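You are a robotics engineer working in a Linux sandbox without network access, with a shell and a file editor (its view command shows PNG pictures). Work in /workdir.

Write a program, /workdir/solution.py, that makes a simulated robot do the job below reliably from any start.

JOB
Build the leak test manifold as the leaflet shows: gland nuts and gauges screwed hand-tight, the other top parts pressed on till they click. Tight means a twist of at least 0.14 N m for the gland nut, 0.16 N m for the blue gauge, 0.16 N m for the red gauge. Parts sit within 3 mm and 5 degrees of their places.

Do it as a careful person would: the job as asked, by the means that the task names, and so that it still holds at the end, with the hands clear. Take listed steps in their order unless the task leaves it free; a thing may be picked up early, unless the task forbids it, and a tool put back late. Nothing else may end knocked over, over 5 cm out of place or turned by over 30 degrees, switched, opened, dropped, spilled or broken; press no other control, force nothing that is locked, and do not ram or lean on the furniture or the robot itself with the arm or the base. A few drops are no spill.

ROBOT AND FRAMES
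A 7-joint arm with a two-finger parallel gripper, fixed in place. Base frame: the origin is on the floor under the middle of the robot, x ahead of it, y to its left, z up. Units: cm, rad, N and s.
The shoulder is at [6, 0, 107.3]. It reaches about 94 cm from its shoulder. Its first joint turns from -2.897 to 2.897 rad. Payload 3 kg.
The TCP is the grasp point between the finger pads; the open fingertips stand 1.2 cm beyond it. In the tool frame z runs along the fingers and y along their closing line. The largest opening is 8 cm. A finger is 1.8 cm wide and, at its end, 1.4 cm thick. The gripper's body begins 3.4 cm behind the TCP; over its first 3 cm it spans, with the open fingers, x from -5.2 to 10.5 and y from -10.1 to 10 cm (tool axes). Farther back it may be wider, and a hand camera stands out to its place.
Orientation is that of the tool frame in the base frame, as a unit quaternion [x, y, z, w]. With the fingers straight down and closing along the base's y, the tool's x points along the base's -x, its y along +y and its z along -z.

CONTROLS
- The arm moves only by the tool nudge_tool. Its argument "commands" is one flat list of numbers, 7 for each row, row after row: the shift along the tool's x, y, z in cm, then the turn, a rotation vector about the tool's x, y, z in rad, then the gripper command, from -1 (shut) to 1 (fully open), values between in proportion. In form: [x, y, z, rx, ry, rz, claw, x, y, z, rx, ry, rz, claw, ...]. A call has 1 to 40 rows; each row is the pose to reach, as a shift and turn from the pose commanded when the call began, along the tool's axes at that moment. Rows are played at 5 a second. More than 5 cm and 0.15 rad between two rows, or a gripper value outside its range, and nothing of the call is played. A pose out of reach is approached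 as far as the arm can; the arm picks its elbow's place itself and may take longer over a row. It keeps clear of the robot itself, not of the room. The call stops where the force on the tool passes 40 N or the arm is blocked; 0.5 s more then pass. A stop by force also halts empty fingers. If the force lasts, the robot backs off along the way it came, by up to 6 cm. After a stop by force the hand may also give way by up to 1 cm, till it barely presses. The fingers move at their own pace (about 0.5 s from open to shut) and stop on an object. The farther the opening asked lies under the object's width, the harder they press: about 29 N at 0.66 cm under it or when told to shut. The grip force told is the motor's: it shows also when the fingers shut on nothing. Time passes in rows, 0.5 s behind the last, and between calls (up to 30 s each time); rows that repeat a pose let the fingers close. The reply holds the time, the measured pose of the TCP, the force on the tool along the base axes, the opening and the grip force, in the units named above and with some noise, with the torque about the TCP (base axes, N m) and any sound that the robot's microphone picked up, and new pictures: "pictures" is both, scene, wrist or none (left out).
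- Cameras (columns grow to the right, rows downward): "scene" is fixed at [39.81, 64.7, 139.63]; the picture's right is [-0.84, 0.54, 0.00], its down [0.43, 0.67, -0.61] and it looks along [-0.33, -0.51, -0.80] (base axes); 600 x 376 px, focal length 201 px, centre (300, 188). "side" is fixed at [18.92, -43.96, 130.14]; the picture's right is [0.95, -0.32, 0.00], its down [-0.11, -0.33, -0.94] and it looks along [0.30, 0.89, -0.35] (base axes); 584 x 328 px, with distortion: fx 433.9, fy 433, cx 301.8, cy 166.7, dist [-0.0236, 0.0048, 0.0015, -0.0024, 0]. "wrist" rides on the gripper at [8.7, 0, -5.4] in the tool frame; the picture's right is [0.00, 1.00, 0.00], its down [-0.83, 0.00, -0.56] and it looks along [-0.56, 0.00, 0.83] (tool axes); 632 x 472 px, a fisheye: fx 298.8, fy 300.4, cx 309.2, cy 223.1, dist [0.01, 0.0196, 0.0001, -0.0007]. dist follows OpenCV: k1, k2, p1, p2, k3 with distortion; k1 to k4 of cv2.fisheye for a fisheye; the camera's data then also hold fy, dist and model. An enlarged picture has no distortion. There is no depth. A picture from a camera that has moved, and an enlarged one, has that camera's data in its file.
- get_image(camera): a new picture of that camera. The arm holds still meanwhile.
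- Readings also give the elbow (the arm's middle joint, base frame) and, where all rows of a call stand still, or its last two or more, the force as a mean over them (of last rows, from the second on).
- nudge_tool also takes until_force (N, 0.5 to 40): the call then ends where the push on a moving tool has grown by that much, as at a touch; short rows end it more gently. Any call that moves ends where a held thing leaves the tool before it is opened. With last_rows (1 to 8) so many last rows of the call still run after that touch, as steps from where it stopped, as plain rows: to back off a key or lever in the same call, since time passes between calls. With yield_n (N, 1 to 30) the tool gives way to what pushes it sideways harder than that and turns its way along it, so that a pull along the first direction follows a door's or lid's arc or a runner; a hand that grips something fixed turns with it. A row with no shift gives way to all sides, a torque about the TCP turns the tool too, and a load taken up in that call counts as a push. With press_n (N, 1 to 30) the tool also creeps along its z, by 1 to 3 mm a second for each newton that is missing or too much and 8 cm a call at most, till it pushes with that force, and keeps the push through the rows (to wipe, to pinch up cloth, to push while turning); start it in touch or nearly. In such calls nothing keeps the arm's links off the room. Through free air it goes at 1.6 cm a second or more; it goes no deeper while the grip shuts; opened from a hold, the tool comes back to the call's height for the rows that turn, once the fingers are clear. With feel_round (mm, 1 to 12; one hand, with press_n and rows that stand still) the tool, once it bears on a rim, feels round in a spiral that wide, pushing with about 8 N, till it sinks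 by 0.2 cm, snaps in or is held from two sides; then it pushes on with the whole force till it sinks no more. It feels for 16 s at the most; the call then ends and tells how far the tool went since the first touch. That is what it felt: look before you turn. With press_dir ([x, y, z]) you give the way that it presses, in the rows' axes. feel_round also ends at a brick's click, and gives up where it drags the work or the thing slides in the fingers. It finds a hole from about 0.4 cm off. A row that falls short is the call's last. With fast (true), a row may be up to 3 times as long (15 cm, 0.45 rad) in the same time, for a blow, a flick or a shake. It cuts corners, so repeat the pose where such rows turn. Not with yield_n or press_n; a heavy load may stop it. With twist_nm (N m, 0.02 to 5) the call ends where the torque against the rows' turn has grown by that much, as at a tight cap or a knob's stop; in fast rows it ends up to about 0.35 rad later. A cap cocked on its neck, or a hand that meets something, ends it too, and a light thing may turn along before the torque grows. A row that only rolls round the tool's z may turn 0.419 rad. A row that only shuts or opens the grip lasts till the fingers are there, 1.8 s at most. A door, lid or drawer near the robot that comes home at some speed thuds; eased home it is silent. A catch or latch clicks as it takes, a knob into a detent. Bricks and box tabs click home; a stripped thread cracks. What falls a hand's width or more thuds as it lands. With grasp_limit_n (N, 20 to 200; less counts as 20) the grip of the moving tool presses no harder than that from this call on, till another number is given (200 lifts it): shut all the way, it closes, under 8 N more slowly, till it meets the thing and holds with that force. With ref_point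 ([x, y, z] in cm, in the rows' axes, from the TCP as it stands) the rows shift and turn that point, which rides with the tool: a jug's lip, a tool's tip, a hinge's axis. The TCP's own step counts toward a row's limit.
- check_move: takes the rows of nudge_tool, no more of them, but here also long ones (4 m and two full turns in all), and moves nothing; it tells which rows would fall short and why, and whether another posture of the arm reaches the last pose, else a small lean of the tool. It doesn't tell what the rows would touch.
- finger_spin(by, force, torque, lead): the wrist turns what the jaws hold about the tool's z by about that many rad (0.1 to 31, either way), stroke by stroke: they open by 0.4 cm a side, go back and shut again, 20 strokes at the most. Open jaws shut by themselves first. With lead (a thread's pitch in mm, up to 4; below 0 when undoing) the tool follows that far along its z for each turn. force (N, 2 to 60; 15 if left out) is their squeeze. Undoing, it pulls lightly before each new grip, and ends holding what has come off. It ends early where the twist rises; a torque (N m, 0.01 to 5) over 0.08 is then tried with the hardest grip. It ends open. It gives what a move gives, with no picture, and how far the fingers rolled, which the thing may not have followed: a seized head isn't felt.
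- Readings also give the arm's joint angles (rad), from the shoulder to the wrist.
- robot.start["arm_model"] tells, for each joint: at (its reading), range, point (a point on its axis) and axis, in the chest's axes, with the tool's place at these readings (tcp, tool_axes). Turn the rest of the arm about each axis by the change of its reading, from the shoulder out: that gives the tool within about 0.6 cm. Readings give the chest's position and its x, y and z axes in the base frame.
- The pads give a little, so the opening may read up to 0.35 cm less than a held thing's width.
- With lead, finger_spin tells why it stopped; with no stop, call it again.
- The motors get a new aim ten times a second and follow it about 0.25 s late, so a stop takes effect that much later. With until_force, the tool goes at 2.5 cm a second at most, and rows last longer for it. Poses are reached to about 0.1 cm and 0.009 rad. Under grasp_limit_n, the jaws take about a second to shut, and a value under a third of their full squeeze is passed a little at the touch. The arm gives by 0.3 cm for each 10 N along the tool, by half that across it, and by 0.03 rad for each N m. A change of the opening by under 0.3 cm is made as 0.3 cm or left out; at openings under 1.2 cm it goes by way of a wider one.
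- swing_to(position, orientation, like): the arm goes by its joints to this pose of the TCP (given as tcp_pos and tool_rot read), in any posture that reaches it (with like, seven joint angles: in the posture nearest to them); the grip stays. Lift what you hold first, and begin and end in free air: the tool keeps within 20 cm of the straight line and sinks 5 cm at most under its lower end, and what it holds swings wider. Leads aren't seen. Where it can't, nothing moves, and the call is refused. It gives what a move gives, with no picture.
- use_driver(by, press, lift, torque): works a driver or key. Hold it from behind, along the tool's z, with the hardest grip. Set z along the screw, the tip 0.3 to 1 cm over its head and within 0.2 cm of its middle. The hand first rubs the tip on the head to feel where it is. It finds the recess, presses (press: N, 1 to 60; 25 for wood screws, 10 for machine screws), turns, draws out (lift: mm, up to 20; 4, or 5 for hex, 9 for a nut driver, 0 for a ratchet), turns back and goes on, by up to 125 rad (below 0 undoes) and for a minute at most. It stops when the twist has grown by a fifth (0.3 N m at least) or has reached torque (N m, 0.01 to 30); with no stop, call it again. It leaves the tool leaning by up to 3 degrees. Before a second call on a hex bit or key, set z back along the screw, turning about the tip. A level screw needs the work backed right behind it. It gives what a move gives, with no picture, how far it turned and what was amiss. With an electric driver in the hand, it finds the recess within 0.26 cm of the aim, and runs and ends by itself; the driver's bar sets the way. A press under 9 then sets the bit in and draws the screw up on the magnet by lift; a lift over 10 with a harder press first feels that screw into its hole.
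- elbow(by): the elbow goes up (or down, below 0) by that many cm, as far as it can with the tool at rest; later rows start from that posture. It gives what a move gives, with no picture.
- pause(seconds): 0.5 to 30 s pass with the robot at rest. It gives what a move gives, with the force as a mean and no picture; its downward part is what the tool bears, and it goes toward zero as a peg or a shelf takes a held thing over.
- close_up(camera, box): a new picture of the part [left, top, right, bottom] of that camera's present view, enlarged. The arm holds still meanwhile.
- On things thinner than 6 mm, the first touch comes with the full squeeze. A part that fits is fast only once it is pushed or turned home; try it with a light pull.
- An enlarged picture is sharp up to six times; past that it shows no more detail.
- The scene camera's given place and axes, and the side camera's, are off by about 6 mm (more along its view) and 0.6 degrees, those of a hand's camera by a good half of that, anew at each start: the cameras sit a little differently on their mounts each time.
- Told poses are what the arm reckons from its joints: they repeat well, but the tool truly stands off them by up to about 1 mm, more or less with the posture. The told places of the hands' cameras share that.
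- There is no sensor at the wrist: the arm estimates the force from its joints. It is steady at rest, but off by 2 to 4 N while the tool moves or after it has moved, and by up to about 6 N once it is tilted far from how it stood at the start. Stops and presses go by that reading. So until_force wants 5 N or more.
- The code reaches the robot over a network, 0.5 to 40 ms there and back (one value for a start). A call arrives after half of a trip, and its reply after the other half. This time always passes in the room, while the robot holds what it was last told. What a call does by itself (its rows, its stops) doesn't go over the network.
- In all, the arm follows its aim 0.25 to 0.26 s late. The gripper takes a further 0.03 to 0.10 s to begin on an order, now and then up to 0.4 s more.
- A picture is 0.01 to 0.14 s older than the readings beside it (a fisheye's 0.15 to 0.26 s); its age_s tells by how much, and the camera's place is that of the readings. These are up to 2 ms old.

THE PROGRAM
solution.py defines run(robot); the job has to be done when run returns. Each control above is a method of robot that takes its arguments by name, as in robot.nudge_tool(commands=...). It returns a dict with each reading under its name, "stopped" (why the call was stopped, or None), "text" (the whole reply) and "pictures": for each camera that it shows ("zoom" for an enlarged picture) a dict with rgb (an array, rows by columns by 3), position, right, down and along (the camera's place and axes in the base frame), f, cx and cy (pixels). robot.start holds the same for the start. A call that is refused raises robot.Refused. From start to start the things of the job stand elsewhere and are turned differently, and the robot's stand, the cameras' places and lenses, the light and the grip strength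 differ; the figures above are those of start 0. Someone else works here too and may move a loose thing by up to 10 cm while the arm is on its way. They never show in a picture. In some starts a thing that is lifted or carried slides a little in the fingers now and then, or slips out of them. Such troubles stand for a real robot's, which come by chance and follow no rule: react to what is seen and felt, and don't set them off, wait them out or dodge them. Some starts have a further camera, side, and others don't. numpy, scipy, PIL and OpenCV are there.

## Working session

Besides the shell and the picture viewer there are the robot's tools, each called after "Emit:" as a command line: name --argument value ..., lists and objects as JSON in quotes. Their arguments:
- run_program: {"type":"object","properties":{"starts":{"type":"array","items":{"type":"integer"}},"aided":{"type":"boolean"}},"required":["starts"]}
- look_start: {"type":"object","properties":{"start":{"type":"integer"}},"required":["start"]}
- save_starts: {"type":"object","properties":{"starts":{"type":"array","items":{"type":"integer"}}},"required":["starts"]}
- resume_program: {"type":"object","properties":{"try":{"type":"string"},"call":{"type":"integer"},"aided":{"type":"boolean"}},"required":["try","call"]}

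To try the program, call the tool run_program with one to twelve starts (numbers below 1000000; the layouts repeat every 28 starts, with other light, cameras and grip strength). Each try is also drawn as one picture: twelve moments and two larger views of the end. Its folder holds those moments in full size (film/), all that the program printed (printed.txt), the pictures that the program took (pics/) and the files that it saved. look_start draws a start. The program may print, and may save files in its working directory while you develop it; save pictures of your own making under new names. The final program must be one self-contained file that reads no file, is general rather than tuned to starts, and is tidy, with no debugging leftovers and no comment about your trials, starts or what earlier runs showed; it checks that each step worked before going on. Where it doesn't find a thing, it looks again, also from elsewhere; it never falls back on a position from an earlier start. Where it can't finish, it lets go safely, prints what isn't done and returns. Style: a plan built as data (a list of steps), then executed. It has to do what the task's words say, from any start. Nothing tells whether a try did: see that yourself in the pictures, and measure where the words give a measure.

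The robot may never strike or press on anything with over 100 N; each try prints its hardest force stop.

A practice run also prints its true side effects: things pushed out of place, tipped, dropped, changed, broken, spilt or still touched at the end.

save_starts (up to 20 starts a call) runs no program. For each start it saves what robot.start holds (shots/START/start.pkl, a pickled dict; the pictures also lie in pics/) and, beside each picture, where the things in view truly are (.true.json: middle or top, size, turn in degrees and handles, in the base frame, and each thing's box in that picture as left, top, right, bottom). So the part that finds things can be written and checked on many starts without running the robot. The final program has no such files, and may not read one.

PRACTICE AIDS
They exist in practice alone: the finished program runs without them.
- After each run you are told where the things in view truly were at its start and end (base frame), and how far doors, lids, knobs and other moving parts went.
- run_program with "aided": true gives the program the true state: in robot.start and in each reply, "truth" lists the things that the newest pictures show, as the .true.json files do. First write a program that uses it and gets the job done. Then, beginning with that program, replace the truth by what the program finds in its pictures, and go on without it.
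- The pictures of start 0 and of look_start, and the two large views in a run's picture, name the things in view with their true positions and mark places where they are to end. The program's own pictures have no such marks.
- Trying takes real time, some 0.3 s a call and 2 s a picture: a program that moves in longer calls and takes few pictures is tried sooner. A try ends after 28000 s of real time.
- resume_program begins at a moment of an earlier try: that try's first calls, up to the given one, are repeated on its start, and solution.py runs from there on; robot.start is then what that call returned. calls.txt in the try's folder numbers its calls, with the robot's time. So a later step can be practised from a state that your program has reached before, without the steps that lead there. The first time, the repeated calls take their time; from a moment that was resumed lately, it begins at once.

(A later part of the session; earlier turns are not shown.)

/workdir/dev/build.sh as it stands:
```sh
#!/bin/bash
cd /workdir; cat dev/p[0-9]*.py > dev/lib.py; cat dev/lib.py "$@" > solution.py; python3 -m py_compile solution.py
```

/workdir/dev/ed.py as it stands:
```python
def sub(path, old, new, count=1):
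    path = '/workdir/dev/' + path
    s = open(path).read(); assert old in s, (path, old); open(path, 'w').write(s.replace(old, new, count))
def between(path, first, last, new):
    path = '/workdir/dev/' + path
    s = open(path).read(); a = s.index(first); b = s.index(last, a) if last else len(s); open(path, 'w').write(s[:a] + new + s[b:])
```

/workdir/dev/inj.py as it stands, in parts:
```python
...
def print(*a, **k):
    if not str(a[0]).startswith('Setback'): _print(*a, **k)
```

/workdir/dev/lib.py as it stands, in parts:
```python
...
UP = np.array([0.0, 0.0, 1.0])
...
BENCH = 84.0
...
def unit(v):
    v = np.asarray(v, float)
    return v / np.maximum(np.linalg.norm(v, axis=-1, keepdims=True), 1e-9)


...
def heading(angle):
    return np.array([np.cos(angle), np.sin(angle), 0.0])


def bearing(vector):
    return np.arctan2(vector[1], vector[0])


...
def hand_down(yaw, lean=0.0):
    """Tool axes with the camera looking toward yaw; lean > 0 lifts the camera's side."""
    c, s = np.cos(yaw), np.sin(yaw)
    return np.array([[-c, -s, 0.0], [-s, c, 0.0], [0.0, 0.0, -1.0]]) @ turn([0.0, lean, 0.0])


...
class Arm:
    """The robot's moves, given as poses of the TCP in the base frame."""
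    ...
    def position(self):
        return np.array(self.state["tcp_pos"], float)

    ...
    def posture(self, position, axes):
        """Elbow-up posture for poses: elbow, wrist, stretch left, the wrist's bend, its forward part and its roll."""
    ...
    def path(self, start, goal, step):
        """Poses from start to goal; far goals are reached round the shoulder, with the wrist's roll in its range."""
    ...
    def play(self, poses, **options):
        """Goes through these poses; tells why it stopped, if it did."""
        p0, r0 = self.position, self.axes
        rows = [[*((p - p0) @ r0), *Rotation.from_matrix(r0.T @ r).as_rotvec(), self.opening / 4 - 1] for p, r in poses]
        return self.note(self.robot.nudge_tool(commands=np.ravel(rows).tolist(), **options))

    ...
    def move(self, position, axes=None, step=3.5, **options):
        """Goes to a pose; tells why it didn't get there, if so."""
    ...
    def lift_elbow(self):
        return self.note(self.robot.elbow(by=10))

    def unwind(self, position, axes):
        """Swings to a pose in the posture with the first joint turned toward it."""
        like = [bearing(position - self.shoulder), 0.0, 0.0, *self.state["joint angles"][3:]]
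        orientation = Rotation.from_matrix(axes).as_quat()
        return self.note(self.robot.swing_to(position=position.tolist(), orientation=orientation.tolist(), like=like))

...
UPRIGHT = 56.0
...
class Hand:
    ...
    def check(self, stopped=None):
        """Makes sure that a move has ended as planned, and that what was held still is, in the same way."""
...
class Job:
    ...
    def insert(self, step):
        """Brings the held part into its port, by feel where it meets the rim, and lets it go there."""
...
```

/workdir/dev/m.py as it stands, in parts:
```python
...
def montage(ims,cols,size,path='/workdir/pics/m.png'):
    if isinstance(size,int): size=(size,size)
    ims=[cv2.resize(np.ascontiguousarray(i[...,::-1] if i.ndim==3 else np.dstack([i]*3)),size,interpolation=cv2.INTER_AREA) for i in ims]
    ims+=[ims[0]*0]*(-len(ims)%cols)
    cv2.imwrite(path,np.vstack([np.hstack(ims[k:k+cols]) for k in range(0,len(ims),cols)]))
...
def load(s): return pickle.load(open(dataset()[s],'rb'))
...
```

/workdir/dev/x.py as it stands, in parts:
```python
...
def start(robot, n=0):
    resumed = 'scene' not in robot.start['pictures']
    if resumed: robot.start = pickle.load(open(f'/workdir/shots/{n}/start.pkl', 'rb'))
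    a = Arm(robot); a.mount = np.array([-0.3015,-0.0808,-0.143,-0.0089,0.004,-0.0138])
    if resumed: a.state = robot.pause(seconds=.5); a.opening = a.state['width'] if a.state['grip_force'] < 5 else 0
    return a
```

```bash
cd /workdir && cat dev/m.py; rm -f pics/m.png; python3 - <<'EOF'
import cv2,numpy as np,json
ims=[cv2.imread(f) for f in ['shots/4041/pics/000_scene.png','shots/4041/pics/000_side.png','shots/4041/pics/000_wrist.png','start0/pics/000_side.png']]
out=np.zeros((1300,1800,3),np.uint8)
for k,im in enumerate(ims):
    s=min(900/im.shape[1],650/im.shape[0]); im=cv2.resize(im,None,fx=s,fy=s); out[(k//2)*650:(k//2)*650+im.shape[0],(k%2)*900:(k%2)*900+im.shape[1]]=im
cv2.imwrite('pics/m.png',out)
import pickle
d=pickle.load(open('shots/4041/start.pkl','rb'))
for k,p in d['pictures'].items(): print(k,{a:b for a,b in p.items() if a!='rgb'})
print(d.keys())
EOF
```

```text
import cv2,numpy as np
def montage(ims,cols,size,path='/workdir/pics/m.png'):
    if isinstance(size,int): size=(size,size)
    ims=[cv2.resize(np.ascontiguousarray(i[...,::-1] if i.ndim==3 else np.dstack([i]*3)),size,interpolation=cv2.INTER_AREA) for i in ims]
    ims+=[ims[0]*0]*(-len(ims)%cols)
    cv2.imwrite(path,np.vstack([np.hstack(ims[k:k+cols]) for k in range(0,len(ims),cols)]))
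import pickle,glob,re
def dataset():
    out={}
    for f in sorted(glob.glob('/workdir/runs/01[5-7]_start*/data.pkl')): out[int(re.search(r'start(\d+)',f).group(1))]=f
    return dict(sorted(out.items()))
def load(s): return pickle.load(open(dataset()[s],'rb'))
def draw(view,points,im=None,col=(0,255,0),r=1.):
    im=np.ascontiguousarray(view.rgb.copy()) if im is None else im
    for u in view.project(np.reshape(points,(-1,3))):
        if np.abs(u).max()<3000: cv2.circle(im,tuple((u*16).round().astype(int).tolist()),int(16*r),col,-1,cv2.LINE_AA,4)
    return im
def arm_of(s):
    import lib
    class R: start=pickle.load(open(f'/workdir/shots/{s}/start.pkl','rb'))
    return lib.Arm(R)
def tool_of(a,pic):
    R=np.array([pic[k] for k in ('right','down','along')]).T@a.camera_axes.T
    return np.array(pic['position'])-R@a.camera_at,R
scene {'position': array([ 21.82,  65.03, 155.54]), 'right': array([0.1648, 0.9863, 0.    ]), 'down': array([ 0.9346, -0.1561, -0.3195]), 'along': array([-0.3151,  0.0526, -0.9476]), 'f': 201.1, 'cx': 300.0, 'cy': 188.0, 'age_s': 0.037}
wrist {'position': array([-24.55,  37.82, 126.63]), 'right': array([-0.0025,  1.    ,  0.001 ]), 'down': array([0.828 , 0.0016, 0.5606]), 'along': array([ 0.5606,  0.0022, -0.828 ]), 'f': 298.8, 'cx': 309.2, 'cy': 223.1, 'fy': 300.4, 'dist': array([ 0.01  ,  0.0196,  0.0001, -0.0007]), 'model': 'fisheye', 'age_s': 0.193}
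side {'position': array([-62.41,  96.18, 121.02]), 'right': array([-0.4649, -0.8854,  0.    ]), 'down': array([-0.2291,  0.1203, -0.9659]), 'along': array([ 0.8552, -0.449 , -0.2588]), 'f': 433.9, 'cx': 301.8, 'cy': 166.7, 'fy': 433.0, 'dist': array([-0.0236,  0.0048,  0.0015, -0.0024,  0.    ]), 'model': 'radial', 'age_s': 0.086}
dict_keys(['stopped', 'text', 'clock', 'tcp_pos', 'tool_rot', 'ft_force', 'ft_torque', 'width', 'grip_force', 'joint angles', 'elbow', 'chest position', 'chest axes', 'pictures', 'arm_model'])
```

View /workdir/pics/m.png

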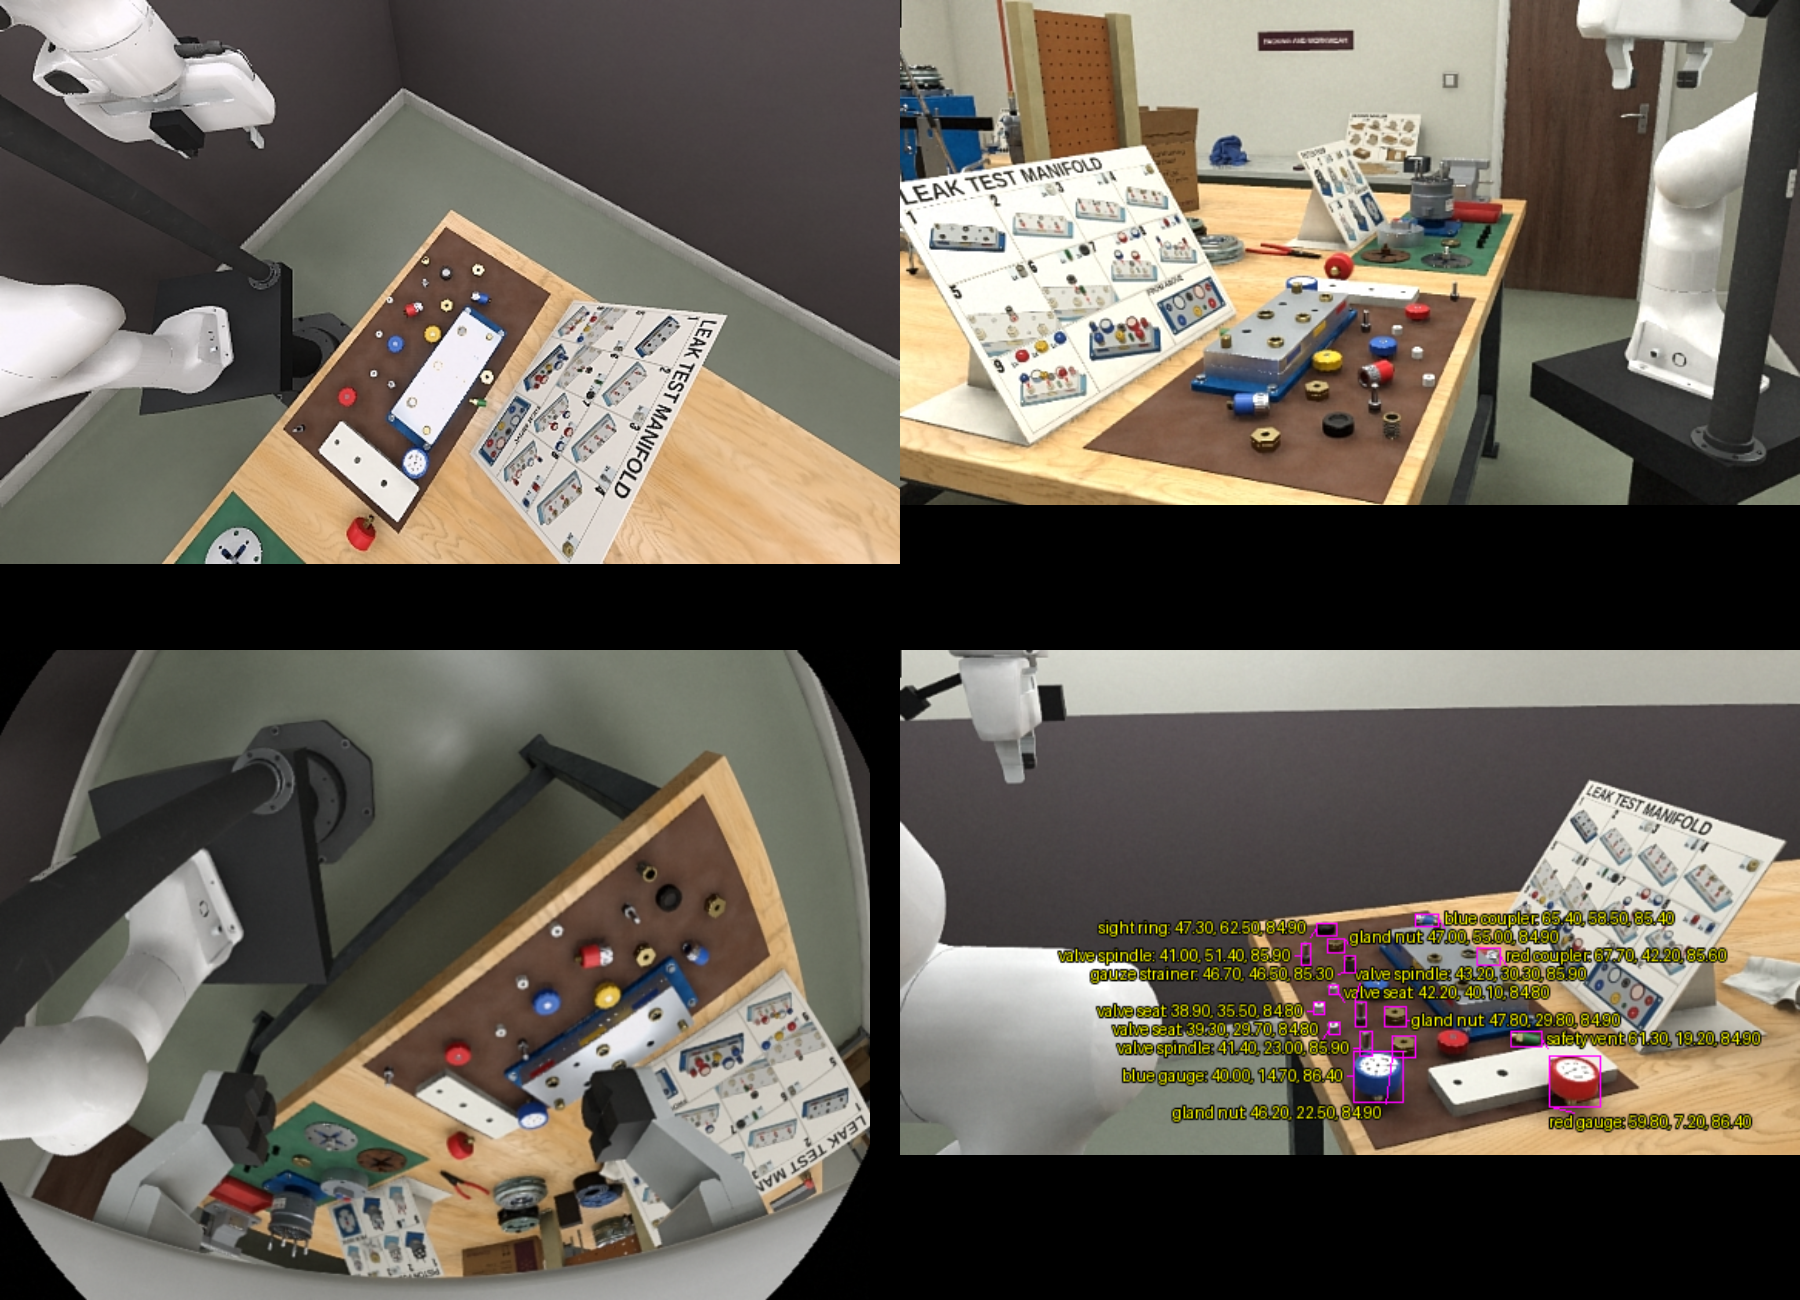

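```bash
cd /workdir && cat > dev/e11.py <<'EOF'


import pickle
np.set_printoptions(precision=2, suppress=True, linewidth=220)
def run(robot):
    class R:
        start = pickle.load(open('/workdir/shots/4041/start.pkl', 'rb'))
        def __getattr__(self, n): return getattr(robot, n)
    arm = Arm(R()); arm.state = robot.start
    def show(tag, r=None): print(tag, r, arm.position, np.array(arm.state['joint angles']), arm.state['elbow'], 'model', arm.posture(arm.position, arm.axes)['elbow'], [str(v)[:70] for k, v in arm.state.items() if k.startswith(('out', 'elbow ', 'the elbow'))])
    show('begin')
    for k in range(3):
        try: show('elbow', arm.lift_elbow())
        except robot.Refused as e: print('refused', e)
    z, x = unit([-0.28, 0.28, -0.92]), unit([-0.65, 0.65, 0.39]); y = unit(np.cross(z, x))
    show('move', arm.move(np.array([18.49, 57.39, 115.79]), np.stack([np.cross(y, z), y, z], 1)))
    show('elbow', arm.lift_elbow())
EOF
dev/build.sh dev/e11.py
```

```text
(no output)
```

Emit:
resume_program --try "049_start4041" --call 3

```text
start 4041: the program ran to its end; ended at 10 s after 7 calls; force stops 0; side effects: none; picture: runs/050_start4041/film.png
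truly, at the start (base frame, cm): valve seat middle [8.0, 50.1, 84.8], turned 81.0 degrees; valve spindle middle [-2.5, 62.5, 85.9], turned -25.0 degrees; valve seat middle [0.2, 53.4, 84.8], turned -29.0 degrees; valve spindle middle [25.3, 31.8, 85.9], turned -76.0 degrees; valve seat middle [16.6, 48.2, 84.8], turned -44.0 degrees; valve spindle middle [19.6, 51.8, 85.9], turned 88.0 degrees; gauze strainer middle [-8.0, 63.4, 85.3], turned 13.0 degrees; gland nut middle [4.0, 66.7, 84.9], turned -75.0 degrees; gland nut middle [21.5, 73.0, 84.9], turned 72.0 degrees; gland nut middle [-3.7, 75.9, 84.9], turned 130.0 degrees; sight ring middle [-4.4, 68.0, 84.9], turned -41.0 degrees; safety vent middle [26.3, 70.0, 84.9], turned 160.0 degrees; blue gauge middle [34.9, 55.6, 86.4], turned -52.0 degrees; red gauge middle [44.5, 44.5, 86.6], turned 46.0 degrees; blue coupler middle [3.6, 75.3, 85.4], turned 66.0 degrees; red coupler middle [3.6, 58.6, 85.5], turned -79.0 degrees
truly, at the end (base frame, cm): valve seat middle [8.0, 50.1, 84.8], turned 81.0 degrees; valve spindle middle [-2.5, 62.5, 85.9], turned -25.0 degrees; valve seat middle [0.2, 53.4, 84.8], turned -29.0 degrees; valve spindle middle [25.3, 31.8, 85.9], turned -76.0 degrees; valve seat middle [16.6, 48.2, 84.8], turned -44.0 degrees; valve spindle middle [19.6, 51.8, 85.9], turned 88.0 degrees; gauze strainer middle [-8.0, 63.4, 85.3], turned 13.0 degrees; gland nut middle [4.0, 66.7, 84.9], turned -75.0 degrees; gland nut middle [21.5, 73.0, 84.9], turned 72.0 degrees; gland nut middle [-3.7, 75.9, 84.9], turned 130.0 degrees; sight ring middle [-4.4, 68.0, 84.9], turned -41.0 degrees; safety vent middle [26.3, 70.0, 84.9], turned 160.0 degrees; blue gauge middle [34.9, 55.6, 86.4], turned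 -52.0 degrees; red gauge middle [44.5, 44.5, 86.6], turned 46.0 degrees; blue coupler middle [3.6, 75.3, 85.4], turned 66.0 degrees; red coupler middle [3.6, 58.6, 85.5], turned -79.0 degrees
begin None [ -7.98  46.36 119.5 ] [-0.11 -1.49  0.85  1.99  1.29  2.15  1.21] [-24.2, 9.52, 115.4] model [  6.5   -1.77 139.91] ["row 1 (row 1: the arm would meet the robot's body; short by 3.0 cm and"]
elbow None [ -7.98  46.36 119.5 ] [-0.11 -1.49  0.85  1.99  1.29  2.15  1.21] [-24.2, 9.52, 115.4] model [  6.5   -1.77 139.91] ['row 1']
elbow None [ -7.98  46.36 119.5 ] [-0.11 -1.49  0.85  1.99  1.29  2.15  1.21] [-24.2, 9.52, 115.4] model [  6.5   -1.77 139.91] ['row 1']
elbow None [ -7.98  46.36 119.5 ] [-0.11 -1.49  0.85  1.99  1.29  2.15  1.21] [-24.2, 9.52, 115.4] model [  6.5   -1.77 139.91] ['row 1']
move the arm fell short [ -7.98  46.36 119.5 ] [-0.11 -1.49  0.85  1.99  1.29  2.15  1.21] [-24.2, 9.52, 115.4] model [  6.5   -1.77 139.91] ["row 1 (row 1: the arm would meet the robot's body; short by 3.0 cm and"]
elbow None [ -7.98  46.36 119.5 ] [-0.11 -1.49  0.85  1.99  1.29  2.15  1.21] [-24.2, 9.52, 115.4] model [  6.5   -1.77 139.91] ['row 1']
```

Emit:
resume_program --try "049_start4041" --call 0

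```text
refused: call: 1 to 12 in that try
```

```bash
cd /workdir && python3 - <<'EOF'
import sys; sys.path.insert(0,'dev')
from ed import sub
sub('e11.py',"    show('begin')\n","""    show('begin')
    if arm.position[0] > -12:
        a0 = Arm(R()); show('back', arm.move(a0.position, a0.axes))
""")
EOF
dev/build.sh dev/e11.py
```

```text
(no output)
```

Emit:
resume_program --try "049_start4041" --call 3

```text
start 4041: the program ran to its end; ended at 15 s after 8 calls; force stops 0; side effects: none; picture: runs/051_start4041/film.png
truly, at the start (base frame, cm): valve seat middle [8.0, 50.1, 84.8], turned 81.0 degrees; valve spindle middle [-2.5, 62.5, 85.9], turned -25.0 degrees; valve seat middle [0.2, 53.4, 84.8], turned -29.0 degrees; valve spindle middle [25.3, 31.8, 85.9], turned -76.0 degrees; valve seat middle [16.6, 48.2, 84.8], turned -44.0 degrees; valve spindle middle [19.6, 51.8, 85.9], turned 88.0 degrees; gauze strainer middle [-8.0, 63.4, 85.3], turned 13.0 degrees; gland nut middle [4.0, 66.7, 84.9], turned -75.0 degrees; gland nut middle [21.5, 73.0, 84.9], turned 72.0 degrees; gland nut middle [-3.7, 75.9, 84.9], turned 130.0 degrees; sight ring middle [-4.4, 68.0, 84.9], turned -41.0 degrees; safety vent middle [26.3, 70.0, 84.9], turned 160.0 degrees; blue gauge middle [34.9, 55.6, 86.4], turned -52.0 degrees; red gauge middle [44.5, 44.5, 86.6], turned 46.0 degrees; blue coupler middle [3.6, 75.3, 85.4], turned 66.0 degrees; red coupler middle [3.6, 58.6, 85.5], turned -79.0 degrees
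truly, at the end (base frame, cm): valve seat middle [8.0, 50.1, 84.8], turned 81.0 degrees; valve spindle middle [-2.5, 62.5, 85.9], turned -25.0 degrees; valve seat middle [0.2, 53.4, 84.8], turned -29.0 degrees; valve spindle middle [25.3, 31.8, 85.9], turned -76.0 degrees; valve seat middle [16.6, 48.2, 84.8], turned -44.0 degrees; valve spindle middle [19.6, 51.8, 85.9], turned 88.0 degrees; gauze strainer middle [-8.0, 63.4, 85.3], turned 13.0 degrees; gland nut middle [4.0, 66.7, 84.9], turned -75.0 degrees; gland nut middle [21.5, 73.0, 84.9], turned 72.0 degrees; gland nut middle [-3.7, 75.9, 84.9], turned 130.0 degrees; sight ring middle [-4.4, 68.0, 84.9], turned -41.0 degrees; safety vent middle [26.3, 70.0, 84.9], turned 160.0 degrees; blue gauge middle [34.9, 55.6, 86.4], turned -52.0 degrees; red gauge middle [44.5, 44.5, 86.6], turned 46.0 degrees; blue coupler middle [3.6, 75.3, 85.4], turned 66.0 degrees; red coupler middle [3.6, 58.6, 85.5], turned -79.0 degrees
begin None [ -7.98  46.36 119.5 ] [-0.11 -1.49  0.85  1.99  1.29  2.15  1.21] [-24.2, 9.52, 115.4] model [  6.5   -1.77 139.91] ["row 1 (row 1: the arm would meet the robot's body; short by 3.0 cm and"]
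back None [-15.92  37.79 121.11] [ 0.19 -1.45  0.82  1.99  1.08  2.17  1.14] [-25.3, 0.0, 116.7] model [  8.22  -3.8  139.66] []
elbow None [-15.88  37.79 121.15] [ 0.52 -1.08  0.93  2.04  0.82  1.83  1.36] [-19.4, -7.02, 126.51] model [  8.22  -3.8  139.67] []
elbow None [-15.91  37.82 121.16] [ 0.96 -0.67  0.84  2.09  0.48  1.54  1.67] [-7.8, -9.12, 135.51] model [  8.22  -3.79 139.67] []
elbow None [-15.94  37.8  121.14] [ 1.01 -0.64  0.81  2.09  0.45  1.52  1.7 ] [-6.61, -9.0, 136.03] model [  8.22  -3.79 139.67] ['row 1']
move the arm fell short [ -8.05  46.41 119.39] [-0.11 -1.49  0.86  1.99  1.3   2.15  1.22] [-24.2, 9.52, 115.31] model [  6.5   -1.76 139.91] ["row 1 (row 1: the arm would meet the robot's body; short by 3.0 cm and"]
elbow None [ -8.05  46.41 119.39] [-0.11 -1.49  0.86  1.99  1.3   2.15  1.22] [-24.2, 9.52, 115.31] model [  6.5   -1.76 139.91] ['row 1']
```

Emit:
run_program --starts '[4041]' --aided true

```text
start 4041: the program ran to its end; ended at 8 s after 7 calls; force stops 0; side effects: none; picture: runs/052_start4041/film.png
truly, at the start (base frame, cm): valve seat middle [8.0, 50.1, 84.8], turned 81.0 degrees; valve spindle middle [-2.5, 62.5, 85.9], turned -25.0 degrees; valve seat middle [0.2, 53.4, 84.8], turned -29.0 degrees; valve spindle middle [25.3, 31.8, 85.9], turned -76.0 degrees; valve seat middle [16.6, 48.2, 84.8], turned -44.0 degrees; valve spindle middle [19.6, 51.8, 85.9], turned 88.0 degrees; gauze strainer middle [-8.0, 63.4, 85.3], turned 13.0 degrees; gland nut middle [4.0, 66.7, 84.9], turned -75.0 degrees; gland nut middle [21.5, 73.0, 84.9], turned 72.0 degrees; gland nut middle [-3.7, 75.9, 84.9], turned 130.0 degrees; sight ring middle [-4.4, 68.0, 84.9], turned -41.0 degrees; safety vent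 middle [26.3, 70.0, 84.9], turned 160.0 degrees; blue gauge middle [34.9, 55.6, 86.4], turned -52.0 degrees; red gauge middle [44.5, 44.5, 86.6], turned 46.0 degrees; blue coupler middle [3.6, 75.3, 85.4], turned 66.0 degrees; red coupler middle [3.6, 58.6, 85.5], turned -79.0 degrees
truly, at the end (base frame, cm): valve seat middle [8.0, 50.1, 84.8], turned 81.0 degrees; valve spindle middle [-2.5, 62.5, 85.9], turned -25.0 degrees; valve seat middle [0.2, 53.4, 84.8], turned -29.0 degrees; valve spindle middle [25.3, 31.8, 85.9], turned -76.0 degrees; valve seat middle [16.6, 48.2, 84.8], turned -44.0 degrees; valve spindle middle [19.6, 51.8, 85.9], turned 88.0 degrees; gauze strainer middle [-8.0, 63.4, 85.3], turned 13.0 degrees; gland nut middle [4.0, 66.7, 84.9], turned -75.0 degrees; gland nut middle [21.5, 73.0, 84.9], turned 72.0 degrees; gland nut middle [-3.7, 75.9, 84.9], turned 130.0 degrees; sight ring middle [-4.4, 68.0, 84.9], turned -41.0 degrees; safety vent middle [26.3, 70.0, 84.9], turned 160.0 degrees; blue gauge middle [34.9, 55.6, 86.4], turned -52.0 degrees; red gauge middle [44.5, 44.5, 86.6], turned 46.0 degrees; blue coupler middle [3.6, 75.3, 85.4], turned 66.0 degrees; red coupler middle [3.6, 58.6, 85.5], turned -79.0 degrees
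begin None [-15.91  37.8  121.15] [ 0.62 -0.97  0.94  2.05  0.74  1.74  1.43] [-16.8, -8.11, 129.3] model [  8.18  -3.76 139.67] []
elbow None [-15.9   37.8  121.17] [ 0.91 -0.7   0.86  2.08  0.51  1.56  1.63] [-9.01, -9.11, 134.89] model [  8.2   -3.79 139.67] ['row 1']
elbow None [-15.9   37.79 121.17] [ 0.96 -0.67  0.84  2.09  0.48  1.55  1.66] [-7.8, -9.09, 135.5] model [  8.21  -3.8  139.67] ['row 1']
elbow None [-15.91  37.8  121.17] [ 0.96 -0.67  0.84  2.09  0.48  1.55  1.66] [-7.91, -9.12, 135.5] model [  8.2   -3.78 139.67] ['row 1']
move the arm fell short [ -7.86  46.4  119.47] [-0.11 -1.49  0.85  1.99  1.3   2.16  1.21] [-24.21, 9.71, 115.19] model [  6.51  -1.8  139.91] ["row 1 (row 1: the arm would meet the robot's body; short by 3.0 cm and"]
elbow None [ -7.86  46.4  119.47] [-0.11 -1.49  0.85  1.99  1.3   2.16  1.21] [-24.21, 9.71, 115.19] model [  6.51  -1.8  139.91] ['row 1']
```

```bash
cd /workdir && cat > dev/e11.py <<'EOF'


import pickle
np.set_printoptions(precision=2, suppress=True, linewidth=220)
def run(robot):
    L = open('log.txt', 'w')
    class R:
        start = pickle.load(open('/workdir/shots/4041/start.pkl', 'rb'))
        def __getattr__(self, n): return getattr(robot, n)
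    arm = Arm(R()); arm.state = robot.start; a0 = Arm(R())
    def show(tag, r=None): print(tag, r, arm.position, np.array(arm.state['joint angles']), arm.state['elbow'], 'roll %.2f' % arm.posture(arm.position, arm.axes)['roll'], arm.state['clock'], [str(v)[:70] for k, v in arm.state.items() if k.startswith(('out', 'elbow ', 'the elbow'))], file=L, flush=True)
    def rows(poses):
        p0, r0 = arm.position, arm.axes
        return np.ravel([[*((p - p0) @ r0), *Rotation.from_matrix(r0.T @ r).as_rotvec(), 1] for p, r in poses]).tolist()
    def home():
        arm.move(a0.position, a0.axes); arm.lift_elbow(); show('home', arm.lift_elbow())
    show('begin')
    z, x = unit([-0.28, 0.28, -0.92]), unit([-0.65, 0.65, 0.39]); y = unit(np.cross(z, x))
    goal = np.array([18.49, 57.39, 115.79]), np.stack([np.cross(y, z), y, z], 1)
    arm.lift_elbow(); print(arm.state['text'], file=L)
    path = arm.path((arm.position, arm.axes), goal, 3.5)
    r = robot.check_move(commands=rows(path)); print({k: v for k, v in r.items() if k != 'pictures'}, file=L)
    for p in path[:6]: show('row', arm.play([p]))
    home()
    t = bearing(arm.position - arm.shoulder)
    show('roll', arm.move(arm.position, hand_down(t + 0.8)))
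    show('elbow', arm.lift_elbow())
    path = arm.path((arm.position, arm.axes), goal, 3.5)
    r = robot.check_move(commands=rows(path)); print({k: v for k, v in r.items() if k != 'pictures'}, file=L)
    for k in range(0, len(path), 2):
        try: show('row', arm.play(path[k:k + 2]))
        except robot.Refused: break
    home()
    high = np.r_[(arm.shoulder + UPRIGHT * heading(t))[:2], BENCH + 36], hand_down(t + 0.8)
    show('high', arm.move(*high))
    try: show('unwind', arm.unwind(*high))
    except robot.Refused as e: print(e, file=L)
    show('goal', arm.move(*goal))
EOF
dev/build.sh dev/e11.py
```

```text
(no output)
```

Emit:
run_program --starts '[4041]' --aided true

```text
start 4041: the program crashed; ended at 7 s after 8 calls; force stops 0; side effects: none; picture: runs/053_start4041/film.png
truly, at the start (base frame, cm): valve seat middle [8.0, 50.1, 84.8], turned 81.0 degrees; valve spindle middle [-2.5, 62.5, 85.9], turned -25.0 degrees; valve seat middle [0.2, 53.4, 84.8], turned -29.0 degrees; valve spindle middle [25.3, 31.8, 85.9], turned -76.0 degrees; valve seat middle [16.6, 48.2, 84.8], turned -44.0 degrees; valve spindle middle [19.6, 51.8, 85.9], turned 88.0 degrees; gauze strainer middle [-8.0, 63.4, 85.3], turned 13.0 degrees; gland nut middle [4.0, 66.7, 84.9], turned -75.0 degrees; gland nut middle [21.5, 73.0, 84.9], turned 72.0 degrees; gland nut middle [-3.7, 75.9, 84.9], turned 130.0 degrees; sight ring middle [-4.4, 68.0, 84.9], turned -41.0 degrees; safety vent middle [26.3, 70.0, 84.9], turned 160.0 degrees; blue gauge middle [34.9, 55.6, 86.4], turned -52.0 degrees; red gauge middle [44.5, 44.5, 86.6], turned 46.0 degrees; blue coupler middle [3.6, 75.3, 85.4], turned 66.0 degrees; red coupler middle [3.6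, 58.6, 85.5], turned -79.0 degrees
truly, at the end (base frame, cm): valve seat middle [8.0, 50.1, 84.8], turned 81.0 degrees; valve spindle middle [-2.5, 62.5, 85.9], turned -25.0 degrees; valve seat middle [0.2, 53.4, 84.8], turned -29.0 degrees; valve spindle middle [25.3, 31.8, 85.9], turned -76.0 degrees; valve seat middle [16.6, 48.2, 84.8], turned -44.0 degrees; valve spindle middle [19.6, 51.8, 85.9], turned 88.0 degrees; gauze strainer middle [-8.0, 63.4, 85.3], turned 13.0 degrees; gland nut middle [4.0, 66.7, 84.9], turned -75.0 degrees; gland nut middle [21.5, 73.0, 84.9], turned 72.0 degrees; gland nut middle [-3.7, 75.9, 84.9], turned 130.0 degrees; sight ring middle [-4.4, 68.0, 84.9], turned -41.0 degrees; safety vent middle [26.3, 70.0, 84.9], turned 160.0 degrees; blue gauge middle [34.9, 55.6, 86.4], turned -52.0 degrees; red gauge middle [44.5, 44.5, 86.6], turned 46.0 degrees; blue coupler middle [3.6, 75.3, 85.4], turned 66.0 degrees; red coupler middle [3.6, 58.6, 85.5], turned -79.0 degrees
Traceback (most recent call last):
  File "solution.py", line 2019, in run
    for p in path[:6]: show('row', arm.play([p]))
                                   ~~~~~~~~^^^^^
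  File "solution.py", line 274, in play
    return self.note(self.robot.nudge_tool(commands=np.ravel(rows).tolist(), **options))
                     ~~~~~~~~~~~~~~~~~~~~~^^^^^^^^^^^^^^^^^^^^^^^^^^^^^^^^^^^^^^^^^^^^^
Refused: row 1 steps farther than a row can; nothing moved
```

```bash
cd /workdir && cat $(ls -d runs/*_start4041 | tail -1)/log.txt | cut -c1-700
```

```text
begin None [-15.91  37.8  121.15] [ 0.62 -0.97  0.94  2.05  0.74  1.74  1.43] [-16.8, -8.11, 129.3] roll 2.09 0.0 []
clock: 1.2
tcp_pos: [-15.91, 37.81, 121.17]
tool_rot: [-0.001, 1.0, 0.001, -0.001]
ft_force: [2.1, -1.0, -0.6]
ft_torque: [0.05, -0.09, 0.16]
width: 8.0
grip_force: 0.0
joint angles: [0.911, -0.705, 0.859, 2.084, 0.515, 1.566, 1.628]
elbow: [-9.01, -9.11, 134.79]
out of reach, approached as far as the arm can: row 1
chest position: [0.02, -0.0, 107.3]
chest axes: [[1.0, 0.0, 0.0], [0.0, 1.0, 0.0], [0.0, 0.0, 1.0]]
{'stopped': None, 'text': "would fall short: row 5, 6, 7, 8, 9, 10, 11, 12, 13 (row 5: the arm would meet the robot's body; short by 2.9 cm and 0.07 rad; another posture of the arm reaches the last pose)", 'would fall short': "row 5, 6, 7, 8, 9, 10, 11, 12, 13 (row 5: the arm would meet the robot's body; short by 2.9 cm and 0.07 rad; another posture of the arm reaches the last pose)", 'truth': [{'name': 'valve seat', 'centre': [8.0, 50.1, 84.8], 'size': [1.4, 1.4, 1.2], 'yaw': 81.0, 'tilt': 0, 'foot_top_z': [84.2, 85.4]}, {'name': 'valve spindle', 'centre': [-2.5, 62.5, 85.9], 'size': [1.4, 1.4, 3.4], 'yaw': -25.0, 'tilt': 0, 'foot_top_z': [84.2, 87.6]}, {'name': 'valve seat', 'centre': [0.2
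row None [-14.31  40.04 120.73] [ 0.57 -0.95  0.95  2.06  0.76  1.7   1.44] [-16.89, -6.61, 129.7] roll 2.09 2.5 []
row None [-12.36  42.12 120.33] [ 0.2  -1.29  0.92  2.01  1.06  1.98  1.25] [-23.7, 0.48, 120.81] roll 2.08 3.9 []
row None [-10.3   44.27 119.93] [ 0.01 -1.44  0.87  1.99  1.21  2.11  1.21] [-24.69, 6.01, 116.7] roll 2.09 5.1 []
row None [ -8.24  46.23 119.48] [-0.11 -1.49  0.85  1.98  1.3   2.16  1.21] [-24.21, 9.5, 115.19] roll 2.06 5.8 []
row None [ -8.08  46.23 119.49] [-0.11 -1.49  0.85  1.99  1.3   2.16  1.22] [-24.2, 9.5, 115.32] roll 2.07 6.6 ["row 1 (row 1: the arm would meet the robot's body; short by 2.9 cm and"]
```

```bash
cd /workdir && cat > dev/fk.py <<'EOF'
import pickle,numpy as np
from scipy.spatial.transform import Rotation
def fk(d,q):
    m=d['arm_model']; P=np.array(m['point']+[m['tcp']],float); A=np.array(m['axis'],float)
    for k in range(7):
        R=Rotation.from_rotvec(A[k]*(q[k]-m['at'][k])).as_matrix()
        P[k+1:]=P[k]+(P[k+1:]-P[k])@R.T; A[k+1:]=A[k+1:]@R.T
    return P+d['chest position'],A
EOF
cd dev; python3 - <<'EOF'
from fk import *
np.set_printoptions(precision=1,suppress=True,linewidth=200)
d=pickle.load(open('/workdir/shots/4041/start.pkl','rb'))
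for q in [d['joint angles'],[0.911, -0.705, 0.859, 2.084, 0.515, 1.566, 1.628],[0.57,-0.95,0.95,2.06,0.76,1.7,1.44],[0.2,-1.29,0.92,2.01,1.06,1.98,1.25],[0.01,-1.44,0.87,1.99,1.21,2.11,1.21],[-0.11,-1.49,0.85,1.98,1.3,2.16,1.21]]:
    P,A=fk(d,q); e,w=P[3],P[4]; t=(17-e[1])/(w[1]-e[1]); print(e,w,P[6],P[7],'at y=17',e+t*(w-e))
EOF
cd ..; rm -f pics/m.png; ls runs/049_start4041/film runs/049_start4041/pics; python3 - <<'EOF'
import sys; sys.path.insert(0,'/workdir/dev')
import cv2,glob
from m import montage
fs=sorted(glob.glob('/workdir/runs/049_start4041/film/*'))
montage([cv2.imread(f)[...,::-1] for f in [fs[0],fs[1],fs[2],fs[4]]],2,(800,500))
EOF
```

```text
[-16.7  -8.1 129.3] [-17.1  29.1 141.8] [-15.8  37.8 131.1] [-15.8  37.8 121.1] at y=17 [-17.   17.  137.7]
[ -9.   -9.1 134.9] [-15.3  29.  141.8] [-15.9  37.8 131.2] [-15.9  37.8 121.2] at y=17 [-13.3  17.  139.6]
[-16.9  -6.7 129.6] [-15.4  30.8 141.2] [-14.   39.6 130.6] [-14.2  39.8 120.6] at y=17 [-15.9  17.  136.9]
[-23.7   0.7 120.9] [-15.1  33.5 140.7] [-11.9  41.9 130.1] [-12.4  42.2 120.1] at y=17 [-19.4  17.  130.7]
[-24.7   6.  116.7] [-13.7  35.5 140.2] [ -9.9  43.7 129.8] [-10.5  44.4 119.8] at y=17 [-20.6  17.  125.5]
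[-24.2   9.6 115.3] [-11.3  37.3 140. ] [ -7.3  45.5 129.6] [ -8.2  46.4 119.7] at y=17 [-20.7  17.  121.9]
runs/049_start4041/film:
00_0s.png
01_0s.png
02_7s.png
03_7s.png
04_7s.png
05_7s.png
06_12s.png
07_12s.png
08_12s.png
09_12s.png
10_13s.png
11_13s.png

runs/049_start4041/pics:
000_scene.json
000_scene.png
000_side.json
000_side.png
000_wrist.json
000_wrist.png
004_wrist.json
004_wrist.png
005_zoom.json
005_zoom.png
007_zoom.json
007_zoom.png
```

View /workdir/pics/m.png

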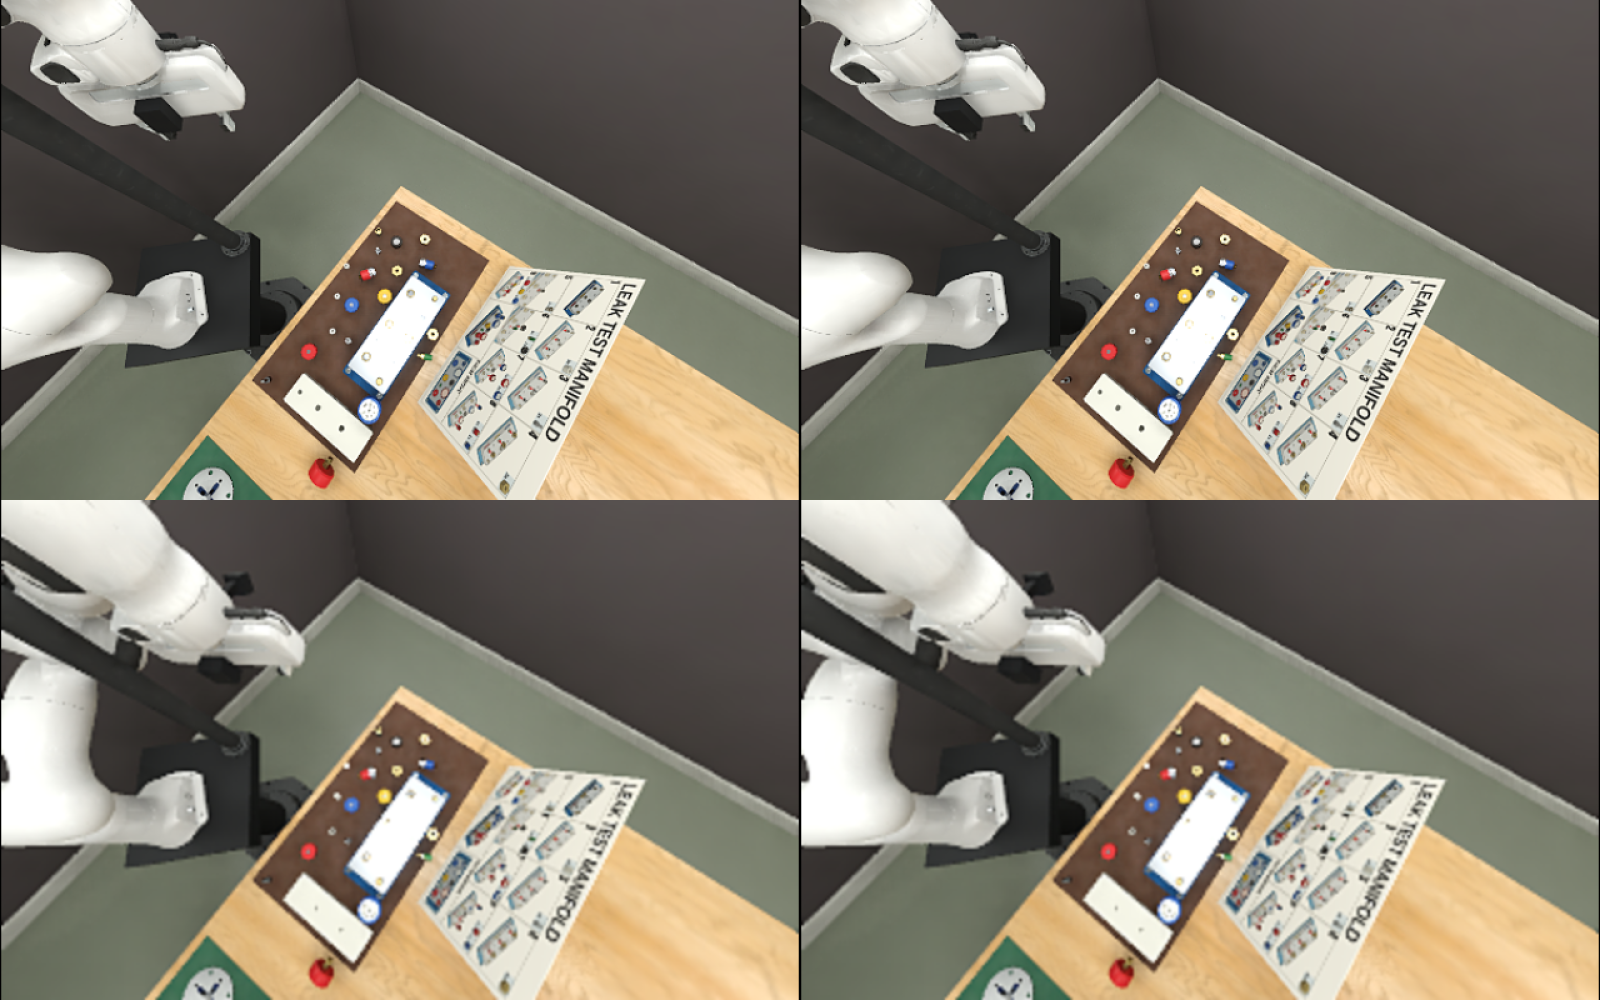

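```bash
cd /workdir && python3 - <<'EOF'
s=open('dev/e11.py').read()
s=s[:s.index("    arm.lift_elbow(); print")]+'''    def check(tag, poses): print(tag, robot.check_move(commands=rows(poses))['text'][:250], file=L, flush=True)
    for h in (0, 5, 10, 15, 20, 25):
        check('up %d' % h, [(arm.position + h * UP, arm.axes), (np.r_[goal[0][:2], arm.position[2] + h], arm.axes)])
    for dx in (0, 10, 20):
        p = arm.position + dx * unit((arm.position - arm.shoulder) * [1, 1, 0])
        for h in (0, 10, 20): check('out %d up %d' % (dx, h), [(p + h * UP, arm.axes), (np.r_[goal[0][:2], arm.position[2] + h], arm.axes)])
    for k in range(4):
        show('up', arm.move(arm.position + 5 * UP)); show('elbow', arm.lift_elbow())
    home()
    try: show('unwind', arm.unwind(*goal))
    except robot.Refused as e: print(e, file=L)
'''
open('dev/e11.py','w').write(s)
EOF
dev/build.sh dev/e11.py
```

```text
(no output)
```

Emit:
run_program --starts '[4041]' --aided true

```text
start 4041: the program ran to its end; ended at 16 s after 35 calls; force stops 0; side effects: none; picture: runs/054_start4041/film.png
truly, at the start (base frame, cm): valve seat middle [8.0, 50.1, 84.8], turned 81.0 degrees; valve spindle middle [-2.5, 62.5, 85.9], turned -25.0 degrees; valve seat middle [0.2, 53.4, 84.8], turned -29.0 degrees; valve spindle middle [25.3, 31.8, 85.9], turned -76.0 degrees; valve seat middle [16.6, 48.2, 84.8], turned -44.0 degrees; valve spindle middle [19.6, 51.8, 85.9], turned 88.0 degrees; gauze strainer middle [-8.0, 63.4, 85.3], turned 13.0 degrees; gland nut middle [4.0, 66.7, 84.9], turned -75.0 degrees; gland nut middle [21.5, 73.0, 84.9], turned 72.0 degrees; gland nut middle [-3.7, 75.9, 84.9], turned 130.0 degrees; sight ring middle [-4.4,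 68.0, 84.9], turned -41.0 degrees; safety vent middle [26.3, 70.0, 84.9], turned 160.0 degrees; blue gauge middle [34.9, 55.6, 86.4], turned -52.0 degrees; red gauge middle [44.5, 44.5, 86.6], turned 46.0 degrees; blue coupler middle [3.6, 75.3, 85.4], turned 66.0 degrees; red coupler middle [3.6, 58.6, 85.5], turned -79.0 degrees
truly, at the end (base frame, cm): valve seat middle [8.0, 50.1, 84.8], turned 81.0 degrees; valve spindle middle [-2.5, 62.5, 85.9], turned -25.0 degrees; valve seat middle [0.2, 53.4, 84.8], turned -29.0 degrees; valve spindle middle [25.3, 31.8, 85.9], turned -76.0 degrees; valve seat middle [16.6, 48.2, 84.8], turned -44.0 degrees; valve spindle middle [19.6, 51.8, 85.9], turned 88.0 degrees; gauze strainer middle [-8.0, 63.4, 85.3], turned 13.0 degrees; gland nut middle [4.0, 66.7, 84.9], turned -75.0 degrees; gland nut middle [21.5, 73.0, 84.9], turned 72.0 degrees; gland nut middle [-3.7, 75.9, 84.9], turned 130.0 degrees; sight ring middle [-4.4, 68.0, 84.9], turned -41.0 degrees; safety vent middle [26.3, 70.0, 84.9], turned 160.0 degrees; blue gauge middle [34.9, 55.6, 86.4], turned -52.0 degrees; red gauge middle [44.5, 44.5, 86.6], turned 46.0 degrees; blue coupler middle [3.6, 75.3, 85.4], turned 66.0 degrees; red coupler middle [3.6, 58.6, 85.5], turned -79.0 degrees
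```

```bash
cd /workdir && cat $(ls -d runs/*_start4041 | tail -1)/log.txt | cut -c1-400
```

```text
begin None [-15.91  37.8  121.15] [ 0.62 -0.97  0.94  2.05  0.74  1.74  1.43] [-16.8, -8.11, 129.3] roll 2.09 0.0 []
up 0 would fall short: row 2 (row 2: the arm would meet the robot's body; short by 29.1 cm and 0.0 rad; another posture of the arm reaches the last pose)
up 5 would fall short: row 1, 2 (row 1: the arm would meet the robot's body; short by 1.1 cm and 0.0 rad; another posture of the arm reaches the last pose)
up 10 would fall short: row 1, 2 (row 1: the arm would meet the robot's body; short by 6.1 cm and 0.0 rad; another posture of the arm reaches the last pose)
up 15 would fall short: row 1, 2 (row 1: the arm would meet the robot's body; short by 11.1 cm and 0.0 rad; another posture of the arm reaches the last pose)
up 20 would fall short: row 1, 2 (row 1: the arm would meet the robot's body; short by 16.1 cm and 0.0 rad; no clear posture reaches the last pose from here; it does with the tool turned by [0.524, 0.0, 0.0] rad about the base axes)
up 25 would fall short: row 1, 2 (row 1: the arm would meet the robot's body; short by 21.2 cm and 0.0 rad; no clear posture reaches the last pose from here; it does with the tool turned by [0.524, 0.0, 0.0] rad about the base axes)
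out 0 up 0 would fall short: row 2 (row 2: the arm would meet the robot's body; short by 29.1 cm and 0.0 rad; another posture of the arm reaches the last pose)
out 0 up 10 would fall short: row 1, 2 (row 1: the arm would meet the robot's body; short by 6.1 cm and 0.0 rad; another posture of the arm reaches the last pose)
out 0 up 20 would fall short: row 1, 2 (row 1: the arm would meet the robot's body; short by 16.1 cm and 0.0 rad; no clear posture reaches the last pose from here; it does with the tool turned by [0.524, 0.0, 0.0] rad about the base axes)
out 10 up 0 would fall short: row 2 (row 2: the arm would meet the robot's body; short by 30.1 cm and 0.0 rad; another posture of the arm reaches the last pose)
out 10 up 10 would fall short: row 1, 2 (row 1: the arm would meet the robot's body; short by 1.0 cm and 0.0 rad; another posture of the arm reaches the last pose)
out 10 up 20 would fall short: row 1, 2 (row 1: the arm would meet the robot's body; short by 16.9 cm and 0.0 rad; no clear posture reaches the last pose from here; it does with the tool turned by [0.524, 0.0, 0.0] rad about the base axes)
out 20 up 0 would fall short: row 1, 2 (row 1: the arm would meet the robot's body; short by 2.8 cm and 0.0 rad; another posture of the arm reaches the last pose)
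out 20 up 10 would fall short: row 1, 2 (row 1: the arm would meet the robot's body; short by 7.7 cm and 0.0 rad; another posture of the arm reaches the last pose)
out 20 up 20 would fall short: row 1, 2 (row 1: the arm would meet the robot's body; short by 15.2 cm and 0.0 rad; no clear posture reaches the last pose from here; it does with the tool turned by [0.524, 0.0, 0.0] rad about the base axes)
up the arm fell short [-15.87  37.77 124.99] [ 0.6  -0.92  0.9   1.95  0.7   1.81  1.45] [-15.9, -7.17, 130.51] roll 2.09 3.0 ["row 1 (row 1: the arm would meet the robot's body; short by 1.2 cm and"]
elbow None [-15.87  37.77 125.  ] [ 0.6  -0.92  0.9   1.95  0.7   1.81  1.45] [-15.9, -7.17, 130.51] roll 2.09 3.8 ['row 1']
up the arm fell short [-15.87  37.77 124.99] [ 0.6  -0.92  0.9   1.95  0.7   1.81  1.45] [-15.9, -7.17, 130.51] roll 2.09 6.0 ["row 1 (row 1: the arm would meet the robot's body; short by 2.5 cm and"]
elbow None [-15.87  37.77 125.  ] [ 0.6  -0.92  0.9   1.95  0.7   1.81  1.45] [-15.9, -7.17, 130.51] roll 2.09 6.9 ['row 1']
up the arm fell short [-15.87  37.77 124.99] [ 0.6  -0.92  0.9   1.95  0.7   1.81  1.45] [-15.9, -7.17, 130.51] roll 2.09 9.1 ["row 1 (row 1: the arm would meet the robot's body; short by 2.5 cm and"]
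elbow None [-15.87  37.77 125.  ] [ 0.6  -0.92  0.9   1.95  0.7   1.81  1.45] [-15.9, -7.17, 130.51] roll 2.09 9.9 ['row 1']
up the arm fell short [-15.87  37.77 124.99] [ 0.6  -0.92  0.9   1.95  0.7   1.81  1.45] [-15.9, -7.17, 130.51] roll 2.09 12.1 ["row 1 (row 1: the arm would meet the robot's body; short by 2.5 cm and"]
elbow None [-15.87  37.77 125.  ] [ 0.6  -0.92  0.9   1.95  0.7   1.81  1.45] [-15.9, -7.17, 130.51] roll 2.09 13.0 ['row 1']
home None [-15.96  37.82 121.13] [ 0.96 -0.67  0.84  2.09  0.48  1.54  1.66] [-7.79, -9.0, 135.52] roll 2.09 16.2 ['row 1']
it found no way there; nothing moved
```

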